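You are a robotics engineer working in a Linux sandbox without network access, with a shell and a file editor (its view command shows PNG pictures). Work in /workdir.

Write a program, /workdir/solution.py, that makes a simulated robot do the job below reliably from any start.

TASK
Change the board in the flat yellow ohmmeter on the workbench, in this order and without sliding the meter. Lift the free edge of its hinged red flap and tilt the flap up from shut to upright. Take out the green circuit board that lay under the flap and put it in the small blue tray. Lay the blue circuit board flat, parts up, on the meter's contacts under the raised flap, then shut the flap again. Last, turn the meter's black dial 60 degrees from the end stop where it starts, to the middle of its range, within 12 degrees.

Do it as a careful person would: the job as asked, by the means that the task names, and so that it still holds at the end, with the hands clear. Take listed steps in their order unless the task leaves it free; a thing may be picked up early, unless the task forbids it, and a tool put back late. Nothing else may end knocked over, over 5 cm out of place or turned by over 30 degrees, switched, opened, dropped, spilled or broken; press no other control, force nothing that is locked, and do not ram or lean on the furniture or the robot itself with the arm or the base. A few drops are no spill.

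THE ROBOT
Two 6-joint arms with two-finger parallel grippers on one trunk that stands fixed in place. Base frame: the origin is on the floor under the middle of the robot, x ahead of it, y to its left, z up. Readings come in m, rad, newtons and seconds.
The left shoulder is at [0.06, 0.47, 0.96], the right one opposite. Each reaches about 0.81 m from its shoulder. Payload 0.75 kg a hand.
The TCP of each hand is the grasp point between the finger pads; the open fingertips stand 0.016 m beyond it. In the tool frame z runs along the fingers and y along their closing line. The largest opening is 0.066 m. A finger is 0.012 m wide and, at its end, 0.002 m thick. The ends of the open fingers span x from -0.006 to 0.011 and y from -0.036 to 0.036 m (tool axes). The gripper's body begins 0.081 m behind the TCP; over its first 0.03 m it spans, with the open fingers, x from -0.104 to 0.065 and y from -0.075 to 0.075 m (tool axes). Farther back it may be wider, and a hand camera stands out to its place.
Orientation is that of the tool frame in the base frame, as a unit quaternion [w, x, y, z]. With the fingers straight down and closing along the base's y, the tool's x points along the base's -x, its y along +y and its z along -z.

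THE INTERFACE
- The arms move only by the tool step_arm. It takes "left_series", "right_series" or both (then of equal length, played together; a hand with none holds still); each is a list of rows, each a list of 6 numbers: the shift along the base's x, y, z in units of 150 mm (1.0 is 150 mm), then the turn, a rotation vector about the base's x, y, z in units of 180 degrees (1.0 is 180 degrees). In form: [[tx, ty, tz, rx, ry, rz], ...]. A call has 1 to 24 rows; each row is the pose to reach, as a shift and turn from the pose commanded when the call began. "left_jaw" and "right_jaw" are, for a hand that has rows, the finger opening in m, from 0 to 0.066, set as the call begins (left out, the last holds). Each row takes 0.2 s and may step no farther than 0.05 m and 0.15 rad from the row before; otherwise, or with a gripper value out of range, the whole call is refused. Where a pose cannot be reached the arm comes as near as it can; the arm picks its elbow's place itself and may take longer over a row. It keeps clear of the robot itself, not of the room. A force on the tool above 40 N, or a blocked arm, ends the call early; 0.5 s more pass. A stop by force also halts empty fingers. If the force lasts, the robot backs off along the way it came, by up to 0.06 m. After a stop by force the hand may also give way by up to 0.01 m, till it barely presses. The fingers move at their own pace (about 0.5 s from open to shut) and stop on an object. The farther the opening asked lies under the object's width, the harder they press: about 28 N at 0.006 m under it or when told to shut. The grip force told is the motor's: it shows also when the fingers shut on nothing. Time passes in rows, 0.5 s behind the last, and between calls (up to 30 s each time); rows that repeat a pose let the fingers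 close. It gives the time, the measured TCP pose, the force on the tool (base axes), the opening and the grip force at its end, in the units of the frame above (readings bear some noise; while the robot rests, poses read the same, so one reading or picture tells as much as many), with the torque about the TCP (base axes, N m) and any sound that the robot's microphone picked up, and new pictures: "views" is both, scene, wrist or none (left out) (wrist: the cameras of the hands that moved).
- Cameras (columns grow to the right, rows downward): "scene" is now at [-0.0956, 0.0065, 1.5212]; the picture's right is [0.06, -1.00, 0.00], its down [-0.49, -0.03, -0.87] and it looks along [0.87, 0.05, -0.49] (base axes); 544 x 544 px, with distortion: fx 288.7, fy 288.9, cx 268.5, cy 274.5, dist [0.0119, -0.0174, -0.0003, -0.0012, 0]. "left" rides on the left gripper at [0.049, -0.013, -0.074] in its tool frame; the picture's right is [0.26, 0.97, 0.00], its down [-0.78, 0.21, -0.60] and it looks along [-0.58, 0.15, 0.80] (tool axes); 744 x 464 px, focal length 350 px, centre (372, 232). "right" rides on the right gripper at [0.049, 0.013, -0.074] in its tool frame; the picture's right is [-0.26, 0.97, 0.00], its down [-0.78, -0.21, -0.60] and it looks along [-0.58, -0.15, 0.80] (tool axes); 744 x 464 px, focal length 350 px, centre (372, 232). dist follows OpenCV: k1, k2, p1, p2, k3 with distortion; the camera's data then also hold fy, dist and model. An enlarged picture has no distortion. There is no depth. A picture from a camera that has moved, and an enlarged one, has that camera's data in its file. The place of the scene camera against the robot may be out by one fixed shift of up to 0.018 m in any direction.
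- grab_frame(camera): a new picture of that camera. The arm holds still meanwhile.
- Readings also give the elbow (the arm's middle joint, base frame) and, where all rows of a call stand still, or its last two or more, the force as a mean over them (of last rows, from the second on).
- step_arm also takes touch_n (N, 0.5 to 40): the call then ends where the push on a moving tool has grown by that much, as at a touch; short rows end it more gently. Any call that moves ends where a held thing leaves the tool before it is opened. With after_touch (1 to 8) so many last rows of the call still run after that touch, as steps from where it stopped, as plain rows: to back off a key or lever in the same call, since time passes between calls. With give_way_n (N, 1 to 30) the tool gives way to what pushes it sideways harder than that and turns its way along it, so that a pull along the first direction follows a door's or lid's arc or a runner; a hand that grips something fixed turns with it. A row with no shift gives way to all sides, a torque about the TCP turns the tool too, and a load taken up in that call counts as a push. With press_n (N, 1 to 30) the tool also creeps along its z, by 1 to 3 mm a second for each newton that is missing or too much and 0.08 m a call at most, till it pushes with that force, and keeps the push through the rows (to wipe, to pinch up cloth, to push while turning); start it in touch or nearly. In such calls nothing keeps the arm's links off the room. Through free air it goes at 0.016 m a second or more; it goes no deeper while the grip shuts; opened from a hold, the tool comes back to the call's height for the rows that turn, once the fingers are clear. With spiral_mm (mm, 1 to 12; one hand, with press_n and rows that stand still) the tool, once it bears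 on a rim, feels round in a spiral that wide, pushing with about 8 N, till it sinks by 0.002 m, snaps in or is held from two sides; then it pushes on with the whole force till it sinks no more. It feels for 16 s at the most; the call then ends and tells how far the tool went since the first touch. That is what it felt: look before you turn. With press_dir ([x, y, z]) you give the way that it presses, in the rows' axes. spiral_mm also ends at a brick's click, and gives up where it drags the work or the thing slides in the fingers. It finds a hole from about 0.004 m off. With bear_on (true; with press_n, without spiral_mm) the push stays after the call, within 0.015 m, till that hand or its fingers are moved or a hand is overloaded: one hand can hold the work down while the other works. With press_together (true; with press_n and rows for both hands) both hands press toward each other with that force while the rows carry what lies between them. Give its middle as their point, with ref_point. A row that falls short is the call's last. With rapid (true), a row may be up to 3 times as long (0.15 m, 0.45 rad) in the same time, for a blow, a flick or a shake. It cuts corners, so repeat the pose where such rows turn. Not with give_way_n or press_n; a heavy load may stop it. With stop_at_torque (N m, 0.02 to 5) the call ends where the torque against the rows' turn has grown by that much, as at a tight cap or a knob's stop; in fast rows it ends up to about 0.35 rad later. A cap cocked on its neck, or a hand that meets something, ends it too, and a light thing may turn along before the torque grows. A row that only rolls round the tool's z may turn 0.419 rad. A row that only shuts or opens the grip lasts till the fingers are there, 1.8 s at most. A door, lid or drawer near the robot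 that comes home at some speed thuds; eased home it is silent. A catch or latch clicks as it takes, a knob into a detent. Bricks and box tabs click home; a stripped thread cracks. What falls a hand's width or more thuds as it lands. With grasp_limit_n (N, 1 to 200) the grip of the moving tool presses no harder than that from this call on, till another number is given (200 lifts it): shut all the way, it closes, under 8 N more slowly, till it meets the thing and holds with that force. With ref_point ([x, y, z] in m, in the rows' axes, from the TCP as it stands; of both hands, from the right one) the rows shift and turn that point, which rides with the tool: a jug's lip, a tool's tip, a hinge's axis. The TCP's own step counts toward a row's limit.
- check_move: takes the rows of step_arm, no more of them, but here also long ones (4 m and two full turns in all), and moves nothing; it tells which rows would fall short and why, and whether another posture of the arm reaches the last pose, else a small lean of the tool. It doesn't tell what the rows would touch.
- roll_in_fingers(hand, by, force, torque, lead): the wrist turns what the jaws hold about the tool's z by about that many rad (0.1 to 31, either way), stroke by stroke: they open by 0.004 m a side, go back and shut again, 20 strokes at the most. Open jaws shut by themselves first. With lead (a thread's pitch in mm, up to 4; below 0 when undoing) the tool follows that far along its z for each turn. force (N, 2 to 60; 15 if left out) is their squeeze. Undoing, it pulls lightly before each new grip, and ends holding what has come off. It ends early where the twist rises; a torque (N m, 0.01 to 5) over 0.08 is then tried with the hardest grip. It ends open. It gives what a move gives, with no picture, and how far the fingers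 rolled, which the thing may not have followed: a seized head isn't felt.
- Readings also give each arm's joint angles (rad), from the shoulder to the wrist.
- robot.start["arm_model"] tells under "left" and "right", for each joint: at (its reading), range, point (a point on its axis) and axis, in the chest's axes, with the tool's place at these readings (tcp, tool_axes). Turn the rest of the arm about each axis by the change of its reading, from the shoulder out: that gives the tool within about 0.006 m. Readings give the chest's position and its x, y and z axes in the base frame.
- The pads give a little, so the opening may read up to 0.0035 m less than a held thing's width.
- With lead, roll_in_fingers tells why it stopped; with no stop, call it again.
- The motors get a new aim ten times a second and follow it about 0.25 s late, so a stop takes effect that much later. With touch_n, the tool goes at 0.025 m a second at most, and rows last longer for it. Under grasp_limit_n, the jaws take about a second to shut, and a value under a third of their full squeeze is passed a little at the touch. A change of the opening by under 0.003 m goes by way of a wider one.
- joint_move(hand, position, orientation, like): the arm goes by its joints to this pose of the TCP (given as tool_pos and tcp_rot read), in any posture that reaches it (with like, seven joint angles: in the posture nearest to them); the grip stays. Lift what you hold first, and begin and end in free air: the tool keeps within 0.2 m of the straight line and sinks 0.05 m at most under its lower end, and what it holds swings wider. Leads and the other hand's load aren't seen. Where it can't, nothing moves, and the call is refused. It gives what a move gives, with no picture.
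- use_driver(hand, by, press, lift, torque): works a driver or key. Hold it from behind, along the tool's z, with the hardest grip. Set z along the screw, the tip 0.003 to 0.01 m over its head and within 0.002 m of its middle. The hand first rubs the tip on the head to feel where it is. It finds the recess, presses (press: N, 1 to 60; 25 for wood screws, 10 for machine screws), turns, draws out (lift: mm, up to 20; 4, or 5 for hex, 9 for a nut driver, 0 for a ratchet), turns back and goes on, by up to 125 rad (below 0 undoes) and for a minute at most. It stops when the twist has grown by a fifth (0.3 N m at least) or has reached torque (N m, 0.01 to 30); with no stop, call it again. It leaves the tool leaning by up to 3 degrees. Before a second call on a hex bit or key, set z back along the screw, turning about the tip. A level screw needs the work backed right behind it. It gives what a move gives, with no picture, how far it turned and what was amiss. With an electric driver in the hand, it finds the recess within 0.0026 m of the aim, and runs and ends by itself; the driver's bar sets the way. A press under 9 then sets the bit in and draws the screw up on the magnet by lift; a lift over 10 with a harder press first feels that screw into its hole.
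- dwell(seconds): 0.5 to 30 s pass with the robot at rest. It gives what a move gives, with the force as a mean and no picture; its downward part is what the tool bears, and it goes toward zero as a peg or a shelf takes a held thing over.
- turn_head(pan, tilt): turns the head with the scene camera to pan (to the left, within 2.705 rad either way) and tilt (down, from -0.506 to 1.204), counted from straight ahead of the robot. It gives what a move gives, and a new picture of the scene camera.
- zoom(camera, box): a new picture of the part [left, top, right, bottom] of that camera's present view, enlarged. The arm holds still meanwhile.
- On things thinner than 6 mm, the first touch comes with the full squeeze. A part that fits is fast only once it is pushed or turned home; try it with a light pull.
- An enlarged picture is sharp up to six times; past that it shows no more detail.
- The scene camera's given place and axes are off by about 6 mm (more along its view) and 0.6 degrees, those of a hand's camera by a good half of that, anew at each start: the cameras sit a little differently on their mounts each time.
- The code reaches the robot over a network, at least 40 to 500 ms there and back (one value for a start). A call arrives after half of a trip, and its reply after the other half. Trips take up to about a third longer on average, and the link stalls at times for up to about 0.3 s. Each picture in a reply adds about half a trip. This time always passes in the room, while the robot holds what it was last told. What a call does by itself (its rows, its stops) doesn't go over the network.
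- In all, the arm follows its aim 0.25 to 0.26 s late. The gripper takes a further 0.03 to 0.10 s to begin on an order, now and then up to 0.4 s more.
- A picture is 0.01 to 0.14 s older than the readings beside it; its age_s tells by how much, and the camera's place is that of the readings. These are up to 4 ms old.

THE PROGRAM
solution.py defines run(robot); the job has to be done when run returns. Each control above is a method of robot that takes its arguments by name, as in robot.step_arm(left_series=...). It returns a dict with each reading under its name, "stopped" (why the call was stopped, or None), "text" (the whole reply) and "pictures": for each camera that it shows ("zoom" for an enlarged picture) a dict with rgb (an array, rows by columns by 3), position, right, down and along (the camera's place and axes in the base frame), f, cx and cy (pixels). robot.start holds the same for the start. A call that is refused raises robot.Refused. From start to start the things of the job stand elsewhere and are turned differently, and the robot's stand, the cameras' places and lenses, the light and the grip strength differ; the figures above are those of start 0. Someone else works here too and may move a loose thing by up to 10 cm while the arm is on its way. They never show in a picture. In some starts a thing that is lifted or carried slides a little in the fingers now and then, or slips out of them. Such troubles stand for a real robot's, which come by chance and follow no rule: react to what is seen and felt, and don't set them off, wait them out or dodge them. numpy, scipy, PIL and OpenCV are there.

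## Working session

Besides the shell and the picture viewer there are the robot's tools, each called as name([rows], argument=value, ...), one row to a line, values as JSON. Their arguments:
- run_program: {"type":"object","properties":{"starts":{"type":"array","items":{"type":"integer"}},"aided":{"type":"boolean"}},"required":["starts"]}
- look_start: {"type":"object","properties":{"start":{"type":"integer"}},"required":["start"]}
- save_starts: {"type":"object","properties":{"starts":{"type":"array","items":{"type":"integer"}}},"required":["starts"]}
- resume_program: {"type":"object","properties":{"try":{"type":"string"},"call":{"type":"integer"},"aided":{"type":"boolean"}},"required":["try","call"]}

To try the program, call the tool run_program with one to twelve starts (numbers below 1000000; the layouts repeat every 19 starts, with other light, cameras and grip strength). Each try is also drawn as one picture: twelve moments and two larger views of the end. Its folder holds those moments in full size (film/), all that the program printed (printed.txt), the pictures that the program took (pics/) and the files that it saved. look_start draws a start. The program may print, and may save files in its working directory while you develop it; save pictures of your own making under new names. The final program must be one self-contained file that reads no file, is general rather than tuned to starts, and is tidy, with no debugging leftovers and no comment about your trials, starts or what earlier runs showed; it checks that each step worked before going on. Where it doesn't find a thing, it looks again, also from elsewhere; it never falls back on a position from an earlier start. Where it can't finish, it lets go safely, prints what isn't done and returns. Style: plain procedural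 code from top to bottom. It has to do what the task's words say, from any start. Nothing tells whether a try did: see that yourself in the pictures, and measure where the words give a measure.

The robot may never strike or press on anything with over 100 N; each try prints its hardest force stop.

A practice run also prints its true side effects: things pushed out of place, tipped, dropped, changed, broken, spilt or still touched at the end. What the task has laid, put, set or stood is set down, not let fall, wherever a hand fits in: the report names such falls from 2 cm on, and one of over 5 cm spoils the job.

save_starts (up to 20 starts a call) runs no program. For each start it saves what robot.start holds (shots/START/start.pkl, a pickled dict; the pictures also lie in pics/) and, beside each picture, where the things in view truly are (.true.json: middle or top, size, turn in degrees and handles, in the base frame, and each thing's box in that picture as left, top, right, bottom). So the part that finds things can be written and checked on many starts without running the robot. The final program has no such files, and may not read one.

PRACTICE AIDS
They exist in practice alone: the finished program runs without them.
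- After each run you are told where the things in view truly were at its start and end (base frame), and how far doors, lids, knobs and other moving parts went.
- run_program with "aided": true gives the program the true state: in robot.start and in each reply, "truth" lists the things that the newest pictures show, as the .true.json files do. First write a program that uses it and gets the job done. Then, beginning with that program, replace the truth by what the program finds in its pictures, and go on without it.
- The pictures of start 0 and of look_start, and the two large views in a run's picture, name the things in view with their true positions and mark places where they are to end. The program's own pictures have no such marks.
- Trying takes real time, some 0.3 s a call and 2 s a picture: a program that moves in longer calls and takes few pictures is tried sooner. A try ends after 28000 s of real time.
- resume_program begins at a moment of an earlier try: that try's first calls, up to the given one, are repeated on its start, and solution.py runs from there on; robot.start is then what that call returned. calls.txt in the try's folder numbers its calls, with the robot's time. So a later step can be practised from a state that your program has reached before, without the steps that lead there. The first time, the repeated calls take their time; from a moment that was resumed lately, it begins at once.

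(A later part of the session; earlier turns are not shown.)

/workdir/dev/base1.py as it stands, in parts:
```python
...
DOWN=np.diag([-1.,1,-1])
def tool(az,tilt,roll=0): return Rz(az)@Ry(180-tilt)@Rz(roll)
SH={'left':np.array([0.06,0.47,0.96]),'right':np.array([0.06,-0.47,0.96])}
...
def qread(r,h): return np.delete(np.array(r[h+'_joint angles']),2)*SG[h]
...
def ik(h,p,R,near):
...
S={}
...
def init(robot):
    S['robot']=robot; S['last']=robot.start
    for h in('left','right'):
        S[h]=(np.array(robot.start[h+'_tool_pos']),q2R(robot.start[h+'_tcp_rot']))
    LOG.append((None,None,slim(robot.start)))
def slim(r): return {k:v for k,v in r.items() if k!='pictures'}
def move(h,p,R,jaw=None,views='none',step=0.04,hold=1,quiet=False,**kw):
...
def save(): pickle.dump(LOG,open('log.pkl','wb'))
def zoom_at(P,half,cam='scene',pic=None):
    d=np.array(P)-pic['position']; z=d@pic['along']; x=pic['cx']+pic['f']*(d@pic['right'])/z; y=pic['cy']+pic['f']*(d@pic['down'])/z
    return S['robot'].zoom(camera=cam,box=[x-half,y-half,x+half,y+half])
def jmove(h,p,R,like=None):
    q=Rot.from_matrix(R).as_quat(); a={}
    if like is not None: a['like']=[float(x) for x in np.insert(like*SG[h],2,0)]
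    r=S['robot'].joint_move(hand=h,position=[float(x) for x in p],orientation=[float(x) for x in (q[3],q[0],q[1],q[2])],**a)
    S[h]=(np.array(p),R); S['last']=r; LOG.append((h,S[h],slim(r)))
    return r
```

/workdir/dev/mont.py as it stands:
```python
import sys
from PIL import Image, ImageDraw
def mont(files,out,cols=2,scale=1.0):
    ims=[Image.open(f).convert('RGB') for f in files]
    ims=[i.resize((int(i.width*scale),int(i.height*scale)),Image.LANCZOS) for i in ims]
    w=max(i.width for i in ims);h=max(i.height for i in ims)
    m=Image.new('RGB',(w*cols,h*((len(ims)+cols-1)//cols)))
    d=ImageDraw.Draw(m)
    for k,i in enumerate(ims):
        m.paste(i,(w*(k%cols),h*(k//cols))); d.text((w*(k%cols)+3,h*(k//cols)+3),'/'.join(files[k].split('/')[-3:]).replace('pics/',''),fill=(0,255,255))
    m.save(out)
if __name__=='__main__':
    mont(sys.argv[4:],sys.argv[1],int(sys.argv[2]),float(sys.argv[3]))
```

```bash
cd /workdir; head -85 runs/005_start0/printed.txt
```

```text
left cmd [0.3 0.4 1.1] err mm [ 3.4 -1.6  5.3] deg [-0.7  0.5  0. ] F [11.2, -4.2, 6.0] open 0.0662 q [0.276, -0.335, 0.0, 1.766, 0.014, 1.716, 0.278]
[ 0.6 -0.1  1. ]
_tcp_rot: [-0.004, -0.001, 1.0, -0.006]
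left_contact_force: [10.7, -3.8, 4.7]
left_moment: [-0.04, -0.42, 0.05]
left_opening: 0.0662
left_grasp_force: 0.1
left_joint angles: [0.276, -0.337, 0.0, 1.766, 0.014, 1.716, 0.278]
left_elbow: [0.0181, 0.48, 1.2642]
right_tool_pos: [0.6175, -0.0566, 0.9868]
right_tcp_rot: [0.348, -0.228, 0.887, 0.202]
right_contact_force: [-20.5, -13.2, -1.6]
right_moment: [-0.24, 0.24, 0.05]
right_opening: 0.0662
right_grasp_force: 0.1
right_joint angles: [0.6, 0.756, 0.0, 0.866, 0.199, 0.709, 0.002]
right_elbow: [0.2641, -0.3295, 1.1367]
chest position: [0.0, 0.0001, 0.96]
chest axes: [[1.0, 0.0, 0.0], [0.0, 1.0, 0.0], [0.0, 0.0, 1.0]]
head pan, tilt: [0.058, 0.51]
jm 4.8 [ 0.  6. 16. -1.  9.  2.] e [  0.  -6. -16.   1.  -9.  -2.] [-20.5, -13.2, -1.6] [-0.24, 0.24, 0.05]
dw 6.5 [ 0.  7. 14.  2.  7.  0.] e [  0.  -7. -14.  -2.  -7.   0.] [-18.5, -11.7, -1.7] [-0.25, 0.23, 0.04]
dw 9.3 [ 0.  7. 12.  2.  7.  0.] e [  0.  -7. -12.  -2.  -7.   0.] [-15.3, -9.8, -0.9] [-0.2, 0.22, 0.06]
dw 14.0 [ 0.  9. 10.  2.  5.  0.] e [  0.  -9. -10.  -2.  -5.   0.] [-10.7, -7.6, 0.0] [-0.14, 0.11, 0.03]
dw 22.7 [-1. 11.  9.  2.  5.  0.] e [  1. -11.  -9.  -2.  -5.   0.] [-6.1, -4.1, 1.2] [-0.07, 0.05, 0.0]
dw 39.4 [-1. 14.  5.  2.  5.  0.] e [  1. -14.  -5.  -2.  -5.   0.] [-5.1, -5.5, 0.7] [0.04, -0.03, -0.02]
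j0 40 40.6 [41. 16.  5. -8.  3.  9.] e [ -1. -16.  -5.   8.  -3.  -9.] [-7.2, -5.8, -0.1] [-0.09, -0.07, -0.03]
j0 34 41.7 [35. 16.  5.  2.  3. -2.] e [ -1. -16.  -5.  -2.  -3.   2.] [-8.8, -5.6, -1.0] [0.08, -0.21, -0.04]
j0 28 42.8 [30. 16.  3. -1.  9.  0.] e [ -2. -16.  -3.   1.  -9.   0.] [-19.1, -13.7, -4.1] [0.25, -0.24, -0.05]
j0 22 44.0 [23. 16.  3. -1.  2.  0.] e [ -1. -16.  -3.   1.  -2.   0.] [6.3, 6.2, 5.8] [-0.27, 0.25, 0.04]
j0 16 45.1 [20. 16.  3. -5.  2.  2.] e [ -4. -16.  -3.   5.  -2.  -2.] [-5.3, -2.6, 0.1] [0.22, -0.25, -0.06]
j0 10 46.2 [13. 16.  3. -1.  7. -3.] e [ -3. -16.  -3.   1.  -7.   3.] [-18.5, -11.9, -4.4] [0.13, -0.29, -0.11]
j0 4 47.4 [ 6. 16.  2.  4.  7. -3.] e [ -2. -16.  -2.  -4.  -7.   3.] [-12.8, -7.7, -2.2] [0.03, -0.16, -0.06]
j0 -2 48.5 [ 0. 18.  2. -3.  5. -3.] e [ -2. -18.  -2.   3.  -5.   3.] [4.1, 1.8, 4.0] [-0.15, 0.34, 0.1]
j0 -8 49.6 [-8. 18.  3.  4.  3. -5.] e [  0. -18.  -3.  -4.  -3.   5.] [1.0, 0.4, 3.7] [-0.1, 0.07, -0.02]
j0 -14 50.8 [-12.  18.   3.   1.   7.  -3.] e [ -2. -18.  -3.  -1.  -7.   3.] [-10.0, -5.7, -1.6] [0.22, -0.26, -0.05]
j0 -20 51.9 [-17.  18.   5.   2.   2.  -3.] e [ -3. -18.  -5.  -2.  -2.   3.] [9.3, 7.5, 4.8] [-0.23, 0.3, 0.04]
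j0 -14 53.0 [-15.  18.   9.  -3.  -2.   2.] e [  1. -18.  -9.   3.   2.  -2.] [11.6, 6.5, 3.8] [-0.12, 0.32, 0.1]
j0 -8 54.2 [-10.  18.   9.   1.   3.   2.] e [  2. -18.  -9.  -1.  -3.  -2.] [-5.6, -4.5, -1.4] [0.19, -0.08, -0.09]
j0 -2 55.3 [-3. 18.  9. -1.  3.  2.] e [  1. -18.  -9.   1.  -3.  -2.] [2.3, 1.5, 2.9] [-0.24, 0.24, 0.07]
j0 4 56.5 [ 0. 18.  9.  2. -2. -2.] e [  4. -18.  -9.  -2.   2.   2.] [5.9, 3.5, 2.7] [-0.19, 0.19, 0.06]
j0 10 57.6 [ 9. 18.  9. -3. -2.  5.] e [  1. -18.  -9.   3.   2.  -5.] [3.2, 1.3, 3.3] [-0.04, 0.22, 0.08]
j0 16 58.7 [ 16.  18.   9. -12.   0.   5.] e [  0. -18.  -9.  12.   0.  -5.] [-8.9, -7.2, -1.6] [0.2, -0.18, -0.03]
j0 22 59.9 [21. 18.  2. -8.  9.  5.] e [  1. -18.  -2.   8.  -9.  -5.] [-18.6, -13.7, -3.7] [0.13, -0.28, -0.08]
j0 0 61.0 [ 2. 18.  2. -3.  3.  0.] e [ -2. -18.  -2.   3.  -3.   0.] [-1.5, -0.8, 1.5] [-0.15, 0.02, -0.02]
j1 40 62.1 [ 2. 53. -4.  1. 12.  0.] e [ -2. -13.   4.  -1. -12.   0.] [-21.0, -14.3, -1.9] [0.18, -0.16, -0.05]
j1 34 63.2 [ 0. 53.  0.  4.  5. -5.] e [  0. -19.   0.  -4.  -5.   5.] [9.1, 6.9, 4.8] [-0.29, 0.28, 0.02]
j1 28 64.4 [ 0. 53.  0.  4. 10. -5.] e [  0. -25.   0.  -4. -10.   5.] [-14.8, -10.4, -3.6] [0.22, -0.21, -0.03]
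j1 22 65.5 [ 0. 53.  0. -8. 10.  7.] e [  0. -31.   0.   8. -10.  -7.] [5.1, 1.6, 0.1] [-0.12, 0.26, 0.08]
j1 16 66.7 [ 0. 53.  0. -6. 10.  7.] e [  0. -37.   0.   6. -10.  -7.] [2.3, 1.8, -1.9] [-0.05, -0.09, 0.02]
j1 10 67.8 [ 0. 53.  0. -6.  7.  7.] e [  0. -43.   0.   6.  -7.  -7.] [9.0, 5.3, -2.1] [0.04, 0.01, -0.03]
j1 4 68.9 [ 0. 53.  0. -8. 10.  9.] e [  0. -49.   0.   8. -10.  -9.] [6.3, 2.1, -4.6] [0.21, -0.16, -0.04]
j1 -2 70.1 [ 0. 51.  0. -8. 10.  7.] e [  0. -53.   0.   8. -10.  -7.] [5.9, 5.0, -5.4] [-0.02, -0.13, -0.03]
j1 -8 71.2 [  0.  44.   2. -10.   3.   9.] e [  0. -52.  -2.  10.  -3.  -9.] [26.6, 16.7, 0.4] [-0.09, 0.38, 0.06]
j1 -14 72.3 [  0.  39.   2. -10.   7.   9.] e [  0. -53.  -2.  10.  -7.  -9.] [17.2, 12.4, -3.5] [0.22, -0.23, -0.04]
j1 -20 73.5 [  0.  37.   2. -10.  10.   9.] e [  0. -57.  -2.  10. -10.  -9.] [3.7, 3.4, -7.8] [0.15, -0.3, -0.05]
j1 -14 74.6 [  0.  37.   2. -10.   7.   9.] e [  0. -51.  -2.  10.  -7.  -9.] [25.2, 17.1, -0.1] [-0.27, 0.27, 0.1]
j1 -8 75.7 [  0.  35.   2. -12.   5.   9.] e [  0. -43.  -2.  12.  -5.  -9.] [5.3, 2.8, -4.5] [0.24, -0.25, -0.01]
j1 -2 76.9 [  0.  35.   2. -12.   7.   9.] e [  0. -37.  -2.  12.  -7.  -9.] [-0.2, 0.0, -4.4] [0.11, -0.31, -0.07]
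j1 4 78.0 [ 0. 35.  2. -8.  2.  9.] e [  0. -31.  -2.   8.  -2.  -9.] [12.5, 9.9, 2.7] [-0.24, 0.26, 0.04]
j1 10 79.1 [ 0. 35.  2.  2.  5. -5.] e [  0. -25.  -2.  -2.  -5.   5.] [0.5, 0.6, -0.2] [0.1, -0.04, 0.01]
j1 16 80.3 [ 0. 35.  5.  2.  0. -5.] e [  0. -19.  -5.  -2.   0.   5.] [9.5, 6.7, 4.1] [-0.2, 0.32, 0.13]
j1 22 81.4 [ 0. 35.  5.  1.  5. -5.] e [  0. -13.  -5.  -1.  -5.   5.] [-5.9, -4.4, 1.6] [-0.04, 0.13, -0.01]
j1 0 82.5 [ 0. 35.  5.  4. 10. -5.] e [  0. -35.  -5.  -4. -10.   5.] [1.0, 1.1, -2.1] [-0.07, -0.11, -0.03]
j2 40 83.7 [ 0. 35. 37.  1.  5.  2.] e [  0. -35.   3.  -1.  -5.  -2.] [12.5, 9.4, 0.4] [0.18, -0.15, -0.06]
j2 34 84.8 [ 0. 35. 37. -5.  9.  2.] e [  0. -35.  -3.   5.  -9.  -2.] [-6.8, -5.5, -5.4] [0.21, -0.24, -0.06]
j2 28 86.0 [ 0. 35. 31. -5. 10.  2.] e [  0. -35.  -3.   5. -10.  -2.] [-3.6, -2.4, -2.6] [-0.12, 0.14, 0.01]
j2 22 87.1 [ 0. 35. 26. -5. 10.  2.] e [  0. -35.  -4.   5. -10.  -2.] [-10.3, -6.1, -5.4] [0.09, -0.18, -0.04]
j2 16 88.2 [ 0. 35. 24. -5. 10.  2.] e [  0. -35.  -8.   5. -10.  -2.] [-2.3, -1.4, -4.4] [-0.02, 0.07, 0.03]
j2 10 89.4 [ 0. 34. 17. -3. 10.  3.] e [  0. -34.  -7.   3. -10.  -3.] [-8.8, -6.1, -4.5] [-0.01, 0.11, 0.01]
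j2 4 90.5 [ 0. 34. 14.  1.  9.  3.] e [  0. -34. -10.  -1.  -9.  -3.] [-7.0, -3.6, -4.8] [0.08, 0.02, -0.03]
j2 -2 91.6 [ 0. 34. 14. -1.  5.  3.] e [  0. -34. -16.   1.  -5.  -3.] [-2.2, -1.5, -3.2] [-0.11, 0.39, 0.04]
j2 -8 92.8 [ 0. 34.  3. -3.  7.  3.] e [  0. -34. -11.   3.  -7.  -3.] [-8.1, -5.0, -5.2] [0.06, -0.07, -0.01]
j2 -14 93.9 [ 0. 34. -9. -5.  9.  3.] e [  0. -34.  -5.   5.  -9.  -3.] [8.6, 5.7, 1.9] [-0.23, 0.28, 0.06]
j2 -20 95.0 [ 0. 32. -9. -5.  5.  3.] e [  0. -32. -11.   5.  -5.  -3.] [5.9, 4.0, -0.6] [-0.17, 0.24, 0.01]
j2 -14 96.2 [ 0. 32. -4. -5. -2.  3.] e [  0. -32. -10.   5.   2.  -3.] [12.2, 7.6, 1.3] [-0.2, 0.22, 0.0]
j2 -8 97.3 [ 0. 32. -4. -8.  9.  7.] e [  0. -32.  -4.   8.  -9.  -7.] [-1.0, -0.4, -2.4] [0.04, -0.02, 0.02]
j2 -2 98.4 [ 0. 32.  0. -8.  3.  9.] e [  0. -32.  -2.   8.  -3.  -9.] [15.7, 9.8, 4.0] [-0.23, 0.23, 0.05]
j2 4 99.6 [ 0. 32.  2.  1.  5. -2.] e [  0. -32.   2.  -1.  -5.   2.] [6.8, 3.7, 0.6] [0.01, -0.09, -0.07]
j2 10 100.7 [ 0. 32. 12.  2.  3. -2.] e [  0. -32.  -2.  -2.  -3.   2.] [15.6, 10.8, 2.5] [-0.23, 0.24, 0.09]
j2 16 101.8 [ 0. 32. 14.  2.  3. -2.] e [  0. -32.   2.  -2.  -3.   2.] [6.5, 4.5, 0.6] [0.07, -0.13, -0.05]
j2 22 103.0 [ 0. 32. 23. -3.  5. -2.] e [  0. -32.  -1.   3.  -5.   2.] [2.5, 2.7, -1.3] [0.09, -0.3, -0.04]
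j2 0 104.1 [ 0. 32.  9.  2.  9. -3.] e [  0. -32.  -9.  -2.  -9.   3.] [-10.5, -6.1, -5.6] [0.17, -0.3, -0.06]
j3 40 105.3 [ 0. 32.  9. 39.  2. -5.] e [  0. -32.  -9.   1.  -2.   5.] [13.0, 8.6, 1.2] [-0.21, 0.29, 0.07]
j3 34 106.4 [ 0. 30.  9. 37.  2. -5.] e [  0. -30.  -9.  -3.  -2.   5.] [11.0, 7.0, 0.2] [0.09, -0.04, -0.03]
```

```bash
cd /workdir
cat dev/base1.py > solution.py; cat >> solution.py <<'EOF'
PICS=[]
def keep(r,h,tag):
    for k,p in r['pictures'].items(): PICS.append((tag,h,k,p,slim(S['last'])))
def run(robot):
    init(robot)
    move('left',[0.25,0.45,1.1],DOWN); move('right',[0.25,-0.45,1.1],DOWN)
    r=robot.turn_head(pan=-0.05,tilt=0.78); keep(r,None,'scene'); pic=r['pictures']['scene']
    for P in ([0.608,-0.038,0.83],[0.661,0.14,0.81],[0.69,-0.218,0.8]):
        keep(zoom_at(P,45,pic=pic),None,'zoom')
    V={'right':[((0.46,-0.14,0.97),25,10,0),((0.50,-0.16,0.94),35,25,0),((0.54,-0.17,0.92),35,40,0),((0.57,-0.17,0.92),40,45,0),((0.58,-0.2,0.90),70,48,0),
       ((0.50,-0.16,0.91),50,75,80),((0.50,-0.16,0.91),50,75,-80),((0.50,-0.16,0.95),50,70,0),((0.50,-0.05,0.93),30,40,0),((0.50,-0.03,0.93),10,45,0),((0.52,-0.05,0.93),60,45,0),
       ((0.45,-0.08,0.92),0,30,0),((0.62,-0.26,0.87),20,40,0),((0.65,-0.25,0.85),20,45,0),((0.58,-0.27,0.88),20,15,0),((0.56,-0.17,0.97),35,40,120)],
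       'left':[((0.46,0.10,0.97),-25,10,0),((0.52,0.08,0.93),-40,35,0),((0.53,0.07,0.92),-70,45,0),((0.50,0.02,0.92),-15,45,0),((0.56,0.19,0.92),-25,20,0),((0.60,0.17,0.89),-30,40,0)]}
    for h in V:
        q=qread(S['last'],h)
        for P,az,t,ro in V[h]:
            R=tool(az,t,ro); q=ik(h,np.array(P),R,np.array([0,0,0,0,1,0.]))
            if q is None: print('no',P); continue
            try:
                p0,R0=S[h]
                if p0[2]<0.97: move(h,p0+[-0.04,0,0.06],R0,quiet=True)
                jmove(h,np.array(P)+[-0.03,0,0.06],R,q)
            except robot.Refused as e: print('refused',e); continue
            r=move(h,P,R,views='wrist'); keep(r,h,'view')
        p0,R0=S[h]; move(h,p0+[-0.04,0,0.06],R0,quiet=True)
        jmove(h,np.array([0.25,SH[h][1],1.1]),DOWN,np.array([0,-0.5,1.9,0,1.7,0]))
    pickle.dump(PICS,open('pics.pkl','wb'))
    save()
EOF
```

```text
(no output)
```

run_program(starts=[0])

```text
start 0: the program ran to its end; ended at 114 s after 72 calls; force stops 0; side effects: none; picture: runs/006_start0/film.png
truly, at the start (base frame, m): ohmmeter clamp middle [0.6, -0.088, 0.871], turned to -0.0 degrees (shut 0.0, open 100.0); circuit board middle [0.608, -0.088, 0.84], turned 90.0 degrees; parts tray middle [0.661, 0.14, 0.812], turned -165.0 degrees; circuit board middle [0.69, -0.218, 0.806], turned 134.0 degrees; ohmmeter range dial middle [0.586, 0.007, 0.846], turned to -0.0 degrees (shut 0.0, open 120.0); battery middle [0.59, -0.258, 0.807], turned 180.0 degrees; ohmmeter middle [0.608, -0.038, 0.833], turned -90.0 degrees
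truly, at the end (base frame, m): ohmmeter clamp middle [0.6, -0.088, 0.871], turned to -0.0 degrees (shut 0.0, open 100.0); circuit board middle [0.608, -0.088, 0.84], turned 90.0 degrees; parts tray middle [0.661, 0.14, 0.812], turned -165.0 degrees; circuit board middle [0.69, -0.218, 0.806], turned 134.0 degrees; ohmmeter range dial middle [0.586, 0.007, 0.846], turned to -0.0 degrees (shut 0.0, open 120.0); hand brush middle [0.615, -0.58, 0.839], turned 93.0 degrees
truly, parts that move: ohmmeter clamp turns from 0 (shut) to 100 (open) degrees: -0 at the start, -0 to -0 on the way, -0 at the end; ohmmeter range dial turns from 0 (shut) to 120 (open) degrees: -0 at the start, -0 to -0 on the way, -0 at the end; workshop bench third drawer slides from 0 (shut) to 330 (open) mm: 0 at the start, 0 to 0 on the way, 0 at the end; soldering station temperature dial turns from 0 (shut) to 180 (open) degrees: 0 at the start, 0 to 0 on the way, 0 at the end; soldering station switch turns from 0 (shut) to 50 (open) degrees: -0 at the start, -0 to -0 on the way, -0 at the end; pillar drill chuck guard turns from 0 (shut) to 120 (open) degrees: 0 at the start, 0 to 0 on the way, 0 at the end; pillar drill switch turns from 0 (shut) to 50 (open) degrees: -0 at the start, -0 to -0 on the way, -0 at the end; pillar drill chuck turns from 0 (shut) to 360 (open) degrees: 0 at the start, 0 to 0 on the way, 0 at the end
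ight cmd [ 0.5  -0.16  0.91] err mm [-4.1  0.4 -6.9] deg [-0.9  0.8  0.2] F [-8.9, -3.7, 6.8] open 0.0662 q [0.48, 0.443, 0.0, 2.093, -0.579, -0.747, -1.065]
right cmd [ 0.5  -0.16  0.95] err mm [-2.9 -0.4 -7.7] deg [-0.9  1.2  0.2] F [-9.7, -4.4, 4.5] open 0.0662 q [0.482, 0.307, 0.0, 2.051, -0.794, -0.524, 0.576]
right cmd [ 0.5  -0.05  0.93] err mm [-3.8 -2.1 -7.9] deg [-0.8  1.2  0. ] F [-12.1, -11.6, 1.6] open 0.0662 q [0.826, 0.538, 0.0, 1.403, -0.347, 0.581, 0.532]
right cmd [ 0.5  -0.03  0.93] err mm [-4.2 -1.8 -8.8] deg [-1.   0.8 -0.1] F [-11.0, -14.5, 1.5] open 0.0662 q [0.948, 0.649, 0.0, 1.255, -0.759, 0.799, 1.19]
right cmd [ 0.52 -0.05  0.93] err mm [ -6.   -1.9 -10.1] deg [-1.2  1.   0.2] F [-12.4, -8.5, 1.4] open 0.0662 q [0.658, 0.567, 0.0, 1.4, 0.562, 0.524, -0.789]
right cmd [ 0.45 -0.08  0.92] err mm [-2.2  0.6 -4.5] deg [-0.4  0.5  0.1] F [0.9, 2.4, 4.8] open 0.0662 q [0.934, 0.532, 0.0, 1.375, -0.503, 0.977, 1.162]
right cmd [ 0.62 -0.26  0.87] err mm [ -5.1  -1.5 -11. ] deg [-0.4  1.1  0.1] F [-13.8, -4.0, 4.0] open 0.0662 q [0.361, 0.585, 0.0, 1.559, -0.021, 0.323, 0.026]
right cmd [ 0.65 -0.25  0.85] err mm [-5.7 -2.8 -9.9] deg [-0.6  1.2  0.2] F [-14.8, -3.8, 3.9] open 0.0662 q [0.358, 0.691, 0.0, 1.475, -0.024, 0.216, 0.028]
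right cmd [ 0.58 -0.27  0.88] err mm [-5.7 -2.4 -8.6] deg [-0.6  1.  -0.1] F [-16.3, -6.0, 2.3] open 0.0662 q [0.37, 0.618, 0.0, 1.309, -0.01, 0.976, 0.026]
right cmd [ 0.56 -0.17  0.97] err mm [-2.6 -0.2 -4.1] deg [-0.5  0.6  0. ] F [-3.0, -0.7, 3.8] open 0.0662 q [0.524, 0.393, 0.0, 1.496, 0.103, 0.574, 1.936]
left cmd [0.46 0.1  0.97] err mm [-0.9  1.1 -3.7] deg [0.3 0.3 0.2] F [2.1, -3.2, 6.3] open 0.0662 q [0.766, 0.572, 0.0, 1.054, -0.058, 1.36, 0.342]
left cmd [0.52 0.08 0.93] err mm [-5.3  1.1 -9.1] deg [ 0.9  1.1 -0.3] F [-12.3, 10.5, 0.9] open 0.0662 q [0.709, 0.538, 0.0, 1.372, -0.007, 0.646, 0.009]
left cmd [0.53 0.07 0.92] err mm [-4.4  0.5 -8.8] deg [ 0.9  1.1 -0.4] F [-15.2, 9.0, 2.4] open 0.0662 q [0.569, 0.618, 0.0, 1.346, 0.75, 0.682, -1.129]
left cmd [0.5  0.02 0.92] err mm [-5.6  3.1 -9. ] deg [1.2 0.9 0.1] F [-11.9, 14.5, 1.6] open 0.0662 q [0.942, 0.656, 0.0, 1.276, -0.74, 0.721, 1.122]
left cmd [0.56 0.19 0.92] err mm [-5.2  0.6 -8.5] deg [0.8 1.3 0. ] F [-16.6, 8.6, 0.3] open 0.0662 q [0.525, 0.585, 0.0, 1.244, -0.037, 0.993, 0.103]
left cmd [0.6  0.17 0.89] err mm [-4.2  2.2 -8.3] deg [ 0.7  1.4 -0.1] F [-15.5, 7.1, 1.8] open 0.0662 q [0.503, 0.607, 0.0, 1.426, 0.031, 0.438, -0.045]
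```

```bash
cd /workdir/runs/006_start0; F=($(ls pics/*right.png | tail -n +2)); python3 /workdir/dev/mont.py /tmp/a.png 3 0.75 ${F[@]}; F=($(ls pics/*left.png | tail -n +2)); python3 /workdir/dev/mont.py /tmp/b.png 3 0.75 ${F[@]}
```

```text
(no output)
```

View /tmp/a.png

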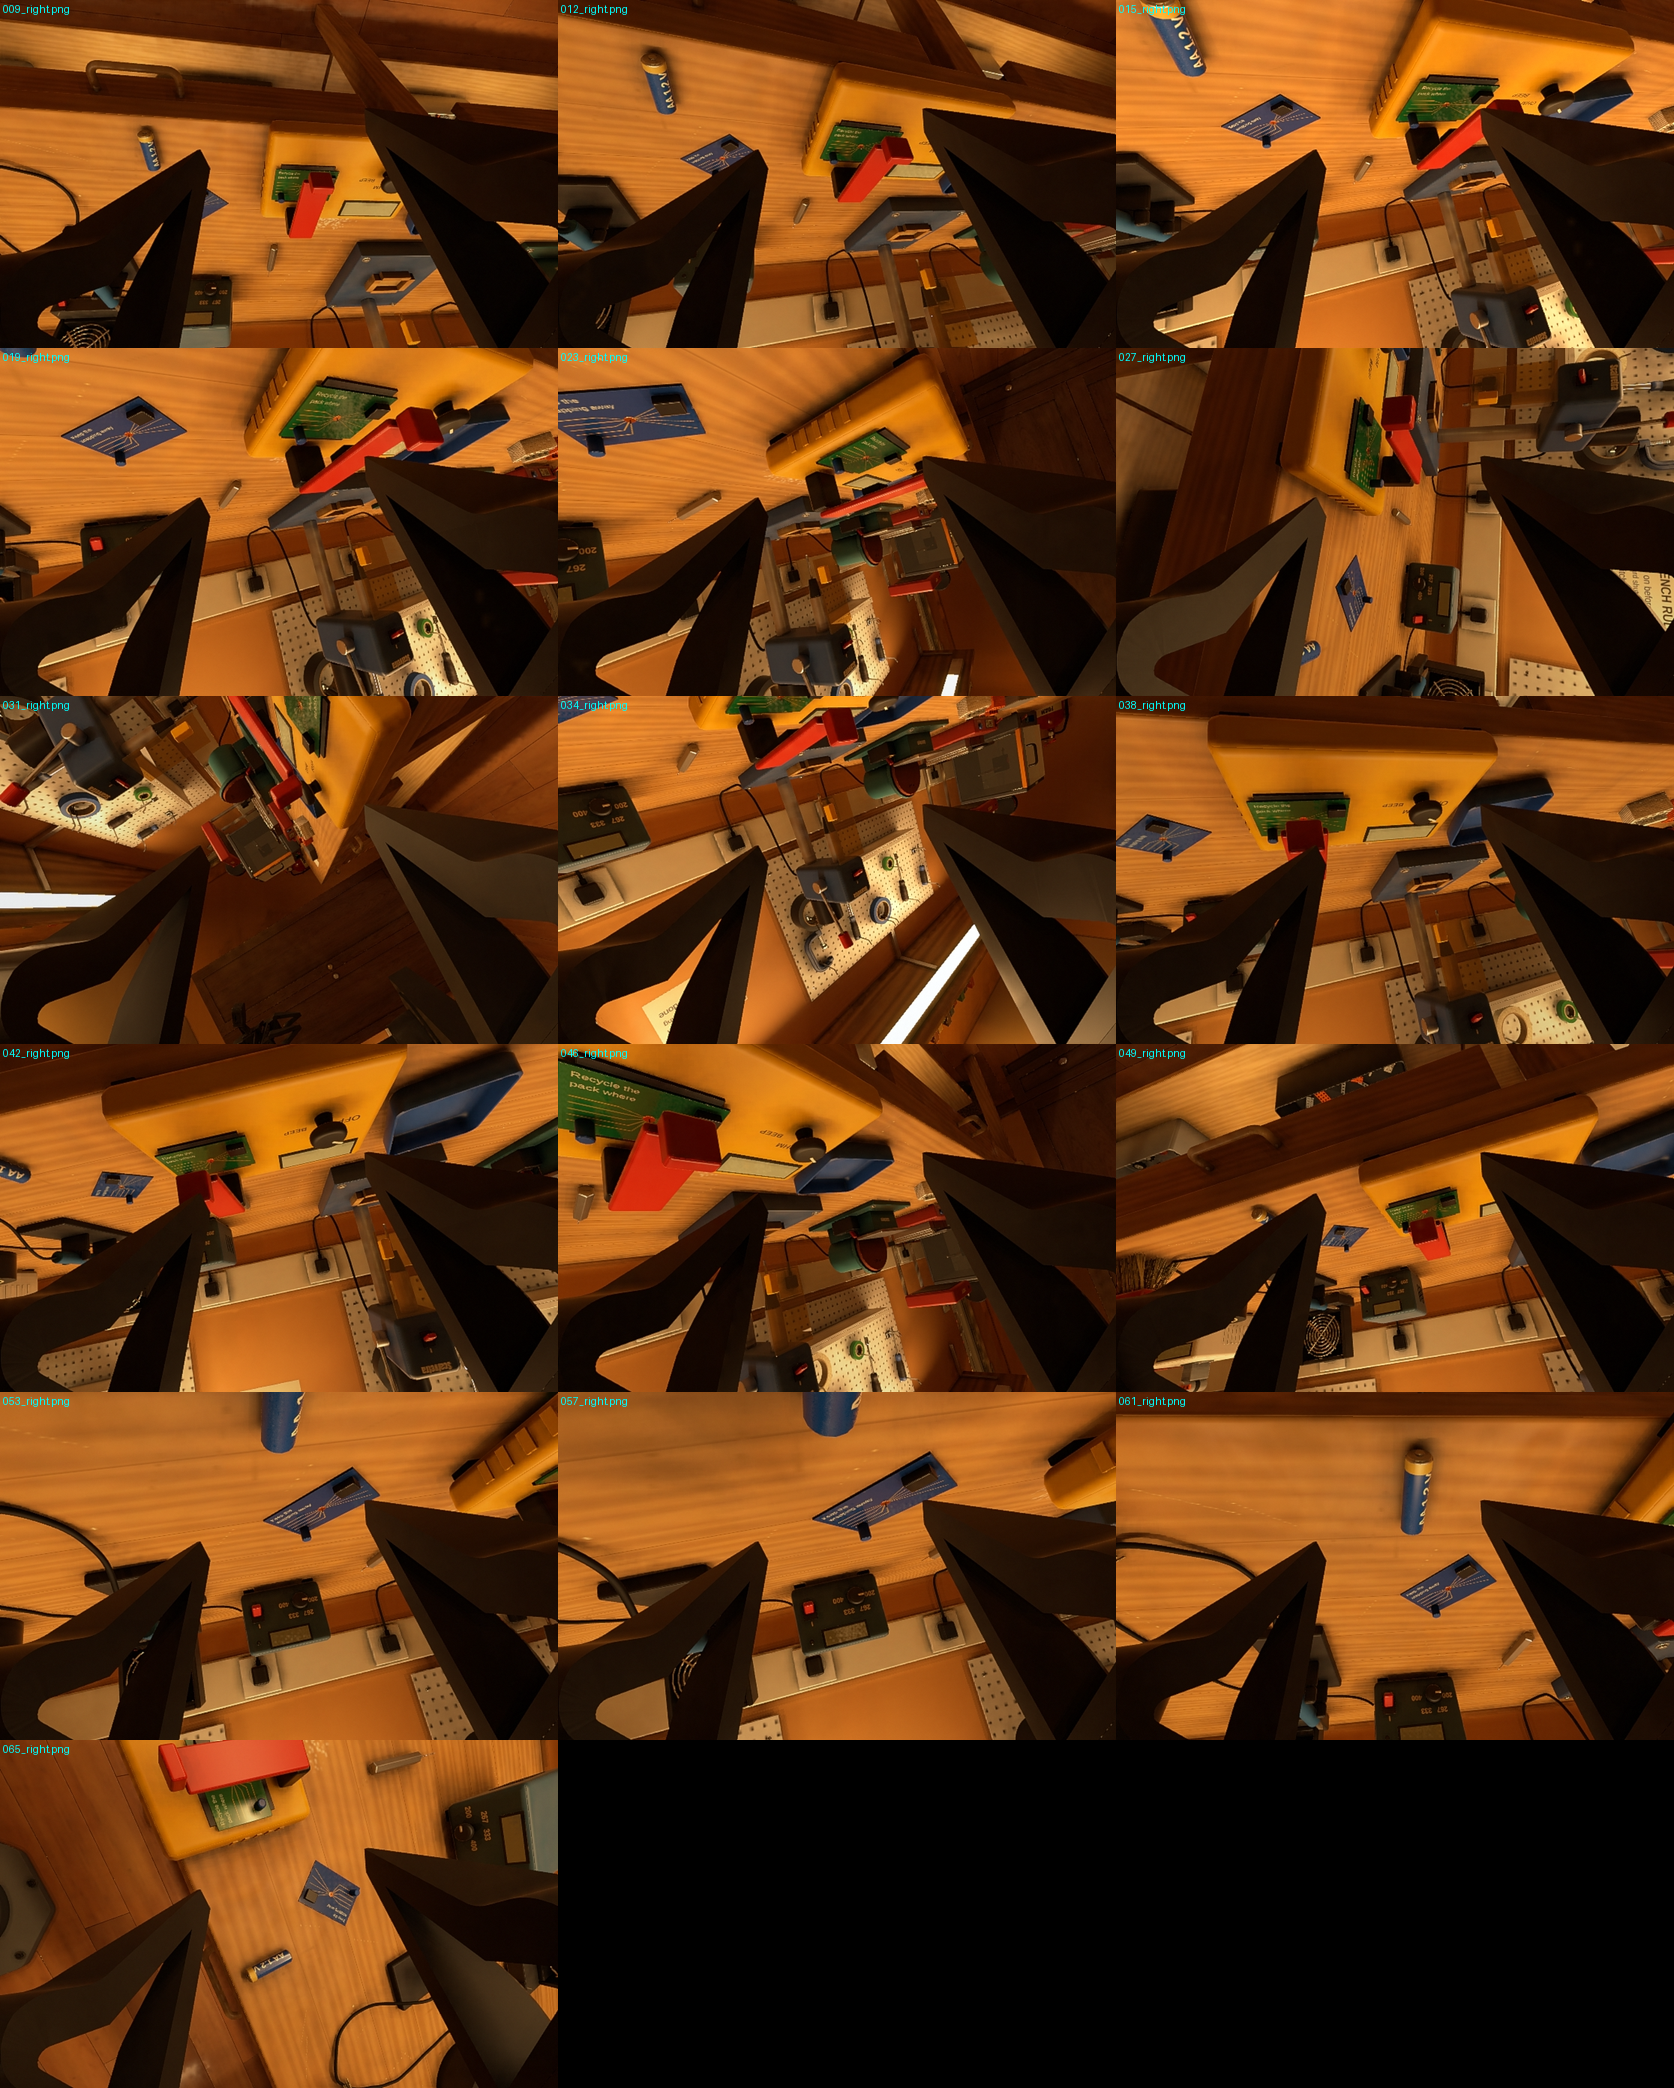

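```bash
cd /workdir; cat > dev/vis.py <<'EOF'
import numpy as np, cv2
from scipy.spatial import ConvexHull
from scipy.spatial.transform import Rotation as Rot
def pose(R=np.eye(3),p=(0,0,0)):
    T=np.eye(4); T[:3,:3]=R; T[:3,3]=p; return T
def apply(T,P): return np.asarray(P,float)@T[:3,:3].T+T[:3,3]
inv=np.linalg.inv
def rv(v): return Rot.from_rotvec(v).as_matrix()
def box(x0,x1,y0,y1,z0,z1,r=0.0):
    C=np.array([[x,y,z] for x in (x0+r,x1-r) for y in (y0+r,y1-r) for z in (z0+r,z1-r)])
    if r==0: return C
    S=np.array([[a,b,c] for a in(-1,1) for b in (-1,1) for c in (-1,1)])
    D=np.array([[1,0,0],[0,1,0],[0,0,1],[1,1,0],[1,0,1],[0,1,1],[1,1,1]],float); D/=np.linalg.norm(D,axis=1)[:,None]
    return (C[:,None]+r*S[:,None]*D[None]).reshape(-1,3)
def lathe(x,y,prof,n=20):
    a=np.arange(n)*2*np.pi/n
    return np.vstack([np.c_[x+r*np.cos(a),y+r*np.sin(a),np.full(n,z)] for r,z in prof])
def part(P,kind,name=''): return dict(points=P,planes=np.unique(ConvexHull(P).equations.round(7),axis=0),kind=kind,name=name)
def cam_pose(pic): 
    R=np.c_[pic['right'],pic['down'],pic['along']]; U,_,V=np.linalg.svd(R); return pose(U@V,pic['position'])
def project(pic,P):
    z=np.maximum(P[...,2],1e-3); x=P[...,0]/z; y=P[...,1]/z
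    if pic.get('dist') is not None:
        k1,k2,p1,p2,k3=pic['dist']; r=np.minimum(x*x+y*y,2.5); s=1+r*(k1+r*(k2+r*k3))
        x,y=x*s+2*p1*x*y+p2*(r+2*x*x),y*s+p1*(r+2*y*y)+2*p2*x*y
    return np.stack([pic['cx']-.5+pic['f']*x,pic['cy']-.5+pic.get('fy',pic['f'])*y],-1)
def sig(x): return 1/(1+np.exp(-np.clip(x,-30,30)))
def colour_maps(rgb):
    f=cv2.GaussianBlur(rgb.astype(np.float32),(0,0),0.7)
    r,g,b=np.log(f+8).transpose(2,0,1); lum=f.max(2); top=np.percentile(lum,85)
    return dict(red=sig((r-g-1.1)/0.1)*sig((lum/top-0.2)/0.04),green=sig((g-r+0.15)/0.08)*sig((g-b-0.25)/0.1),blue=sig((b-r+0.55)/0.15)*sig((b-g+0.25)/0.08),
       black=sig((0.36-lum/top)/0.07),yellow=sig((g-b-1.2)/0.1)*sig((0.8-r+g)/0.1))
def crosses(planes,eye,P,far=False):
    d=P-eye; a=planes[:,:3]@eye+planes[:,3]; b=d@planes[:,:3].T
    t=-a/np.where(np.abs(b)<1e-12,1e-12,b)
    t0=np.where(b<0,t,0).max(1); t1=np.where(b>=0,t,np.inf).min(1)
    return np.where(t0<t1,t0,np.inf)
def outline(parts,T,pic,step=5.0):
    eye=inv(T)[:3,3]; out=[]
    for k,pt in enumerate(parts):
        if pt['kind'] is None: continue
        C=apply(T,pt['points'])
        if C[:,2].min()<0.008: continue
        uv=project(pic,C); idx=cv2.convexHull(uv.astype(np.float32),returnPoints=False)[:,0]; nx=np.roll(idx,-1)
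        e=uv[nx]-uv[idx]; L=np.linalg.norm(e,axis=1)+1e-9; cum=np.r_[0,np.cumsum(L)]
        s=np.arange(step/2,min(cum[-1],6000),step); j=np.searchsorted(cum,s)-1; t=(s-cum[j])/L[j]
        za,zb=C[idx[j],2],C[nx[j],2]; t=t*za/(t*za+(1-t)*zb)
        P=pt['points'][idx[j]]*(1-t[:,None])+pt['points'][nx[j]]*t[:,None]
        N=np.c_[e[j,1],-e[j,0]]/L[j,None]
        Cc=apply(T,P); off=np.c_[N,np.zeros(len(N))]*(Cc[:,2:]/pic['f'])@T[:3,:3]
        ok=np.ones(len(P),bool)
        for m,o in enumerate(parts):
            if m==k or not len(P): continue
            ok&=(crosses(o['planes'],eye,P-2*off)>1-0.0008/Cc[:,2])&(crosses(o['planes'],eye,P+2*off)>1-0.004/Cc[:,2] if o['kind']!='yellow' else True)
            if o['kind']==pt['kind']: ok&=~np.isfinite(crosses(o['planes'],eye,P+2*off))
        out.append((P[ok],N[ok],np.full(ok.sum(),k),idx[j][ok],nx[j][ok],t[ok]))
    return [np.concatenate(x) for x in zip(*out)]
def look_up(im,uv): 
    s=uv.shape[:-1]; uv=uv.reshape(s[0],-1,2).astype(np.float32)
    o=cv2.remap(im,uv[...,0],uv[...,1],cv2.INTER_LINEAR,borderMode=cv2.BORDER_REPLICATE); return o.reshape(s+im.shape[2:])
def draw(pic,parts,T,scale=1,step=3):
    im=cv2.resize(pic['rgb'],None,fx=scale,fy=scale,interpolation=cv2.INTER_CUBIC)[...,::-1].copy()
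    P=outline(parts,T,pic,step)[0]
    for u in (project(pic,apply(T,P))+.5)*scale-.5:
        if abs(u).max()<5000: cv2.circle(im,(int(round(u[0])),int(round(u[1]))),0 if scale<2 else 1,(255,255,0),-1)
    return im
EOF
cat > dev/t1.py <<'EOF'
import sys,pickle; sys.path.insert(0,'dev')
from vis import *
PICS=pickle.load(open('runs/006_start0/pics.pkl','rb'))
for i,(tag,h,k,p,r) in enumerate(PICS): print(i,tag,h,k,end='; ')
p=PICS[1][3]
im=cv2.resize(p['rgb'][100:400,40:480],None,fx=3,fy=3,interpolation=cv2.INTER_CUBIC)[...,::-1]
cv2.imwrite('/tmp/a.png',im); print(p['f'],p['cx'],p['cy'])
EOF
python3 dev/t1.py
```

```text
0 scene None scene; 1 zoom None zoom; 2 zoom None zoom; 3 zoom None zoom; 4 view right right; 5 view right right; 6 view right right; 7 view right right; 8 view right right; 9 view right right; 10 view right right; 11 view right right; 12 view right right; 13 view right right; 14 view right right; 15 view right right; 16 view right right; 17 view right right; 18 view right right; 19 view right right; 20 view left left; 21 view left left; 22 view left left; 23 view left left; 24 view left left; 25 view left left; 1746.3 278.4 329.8
```

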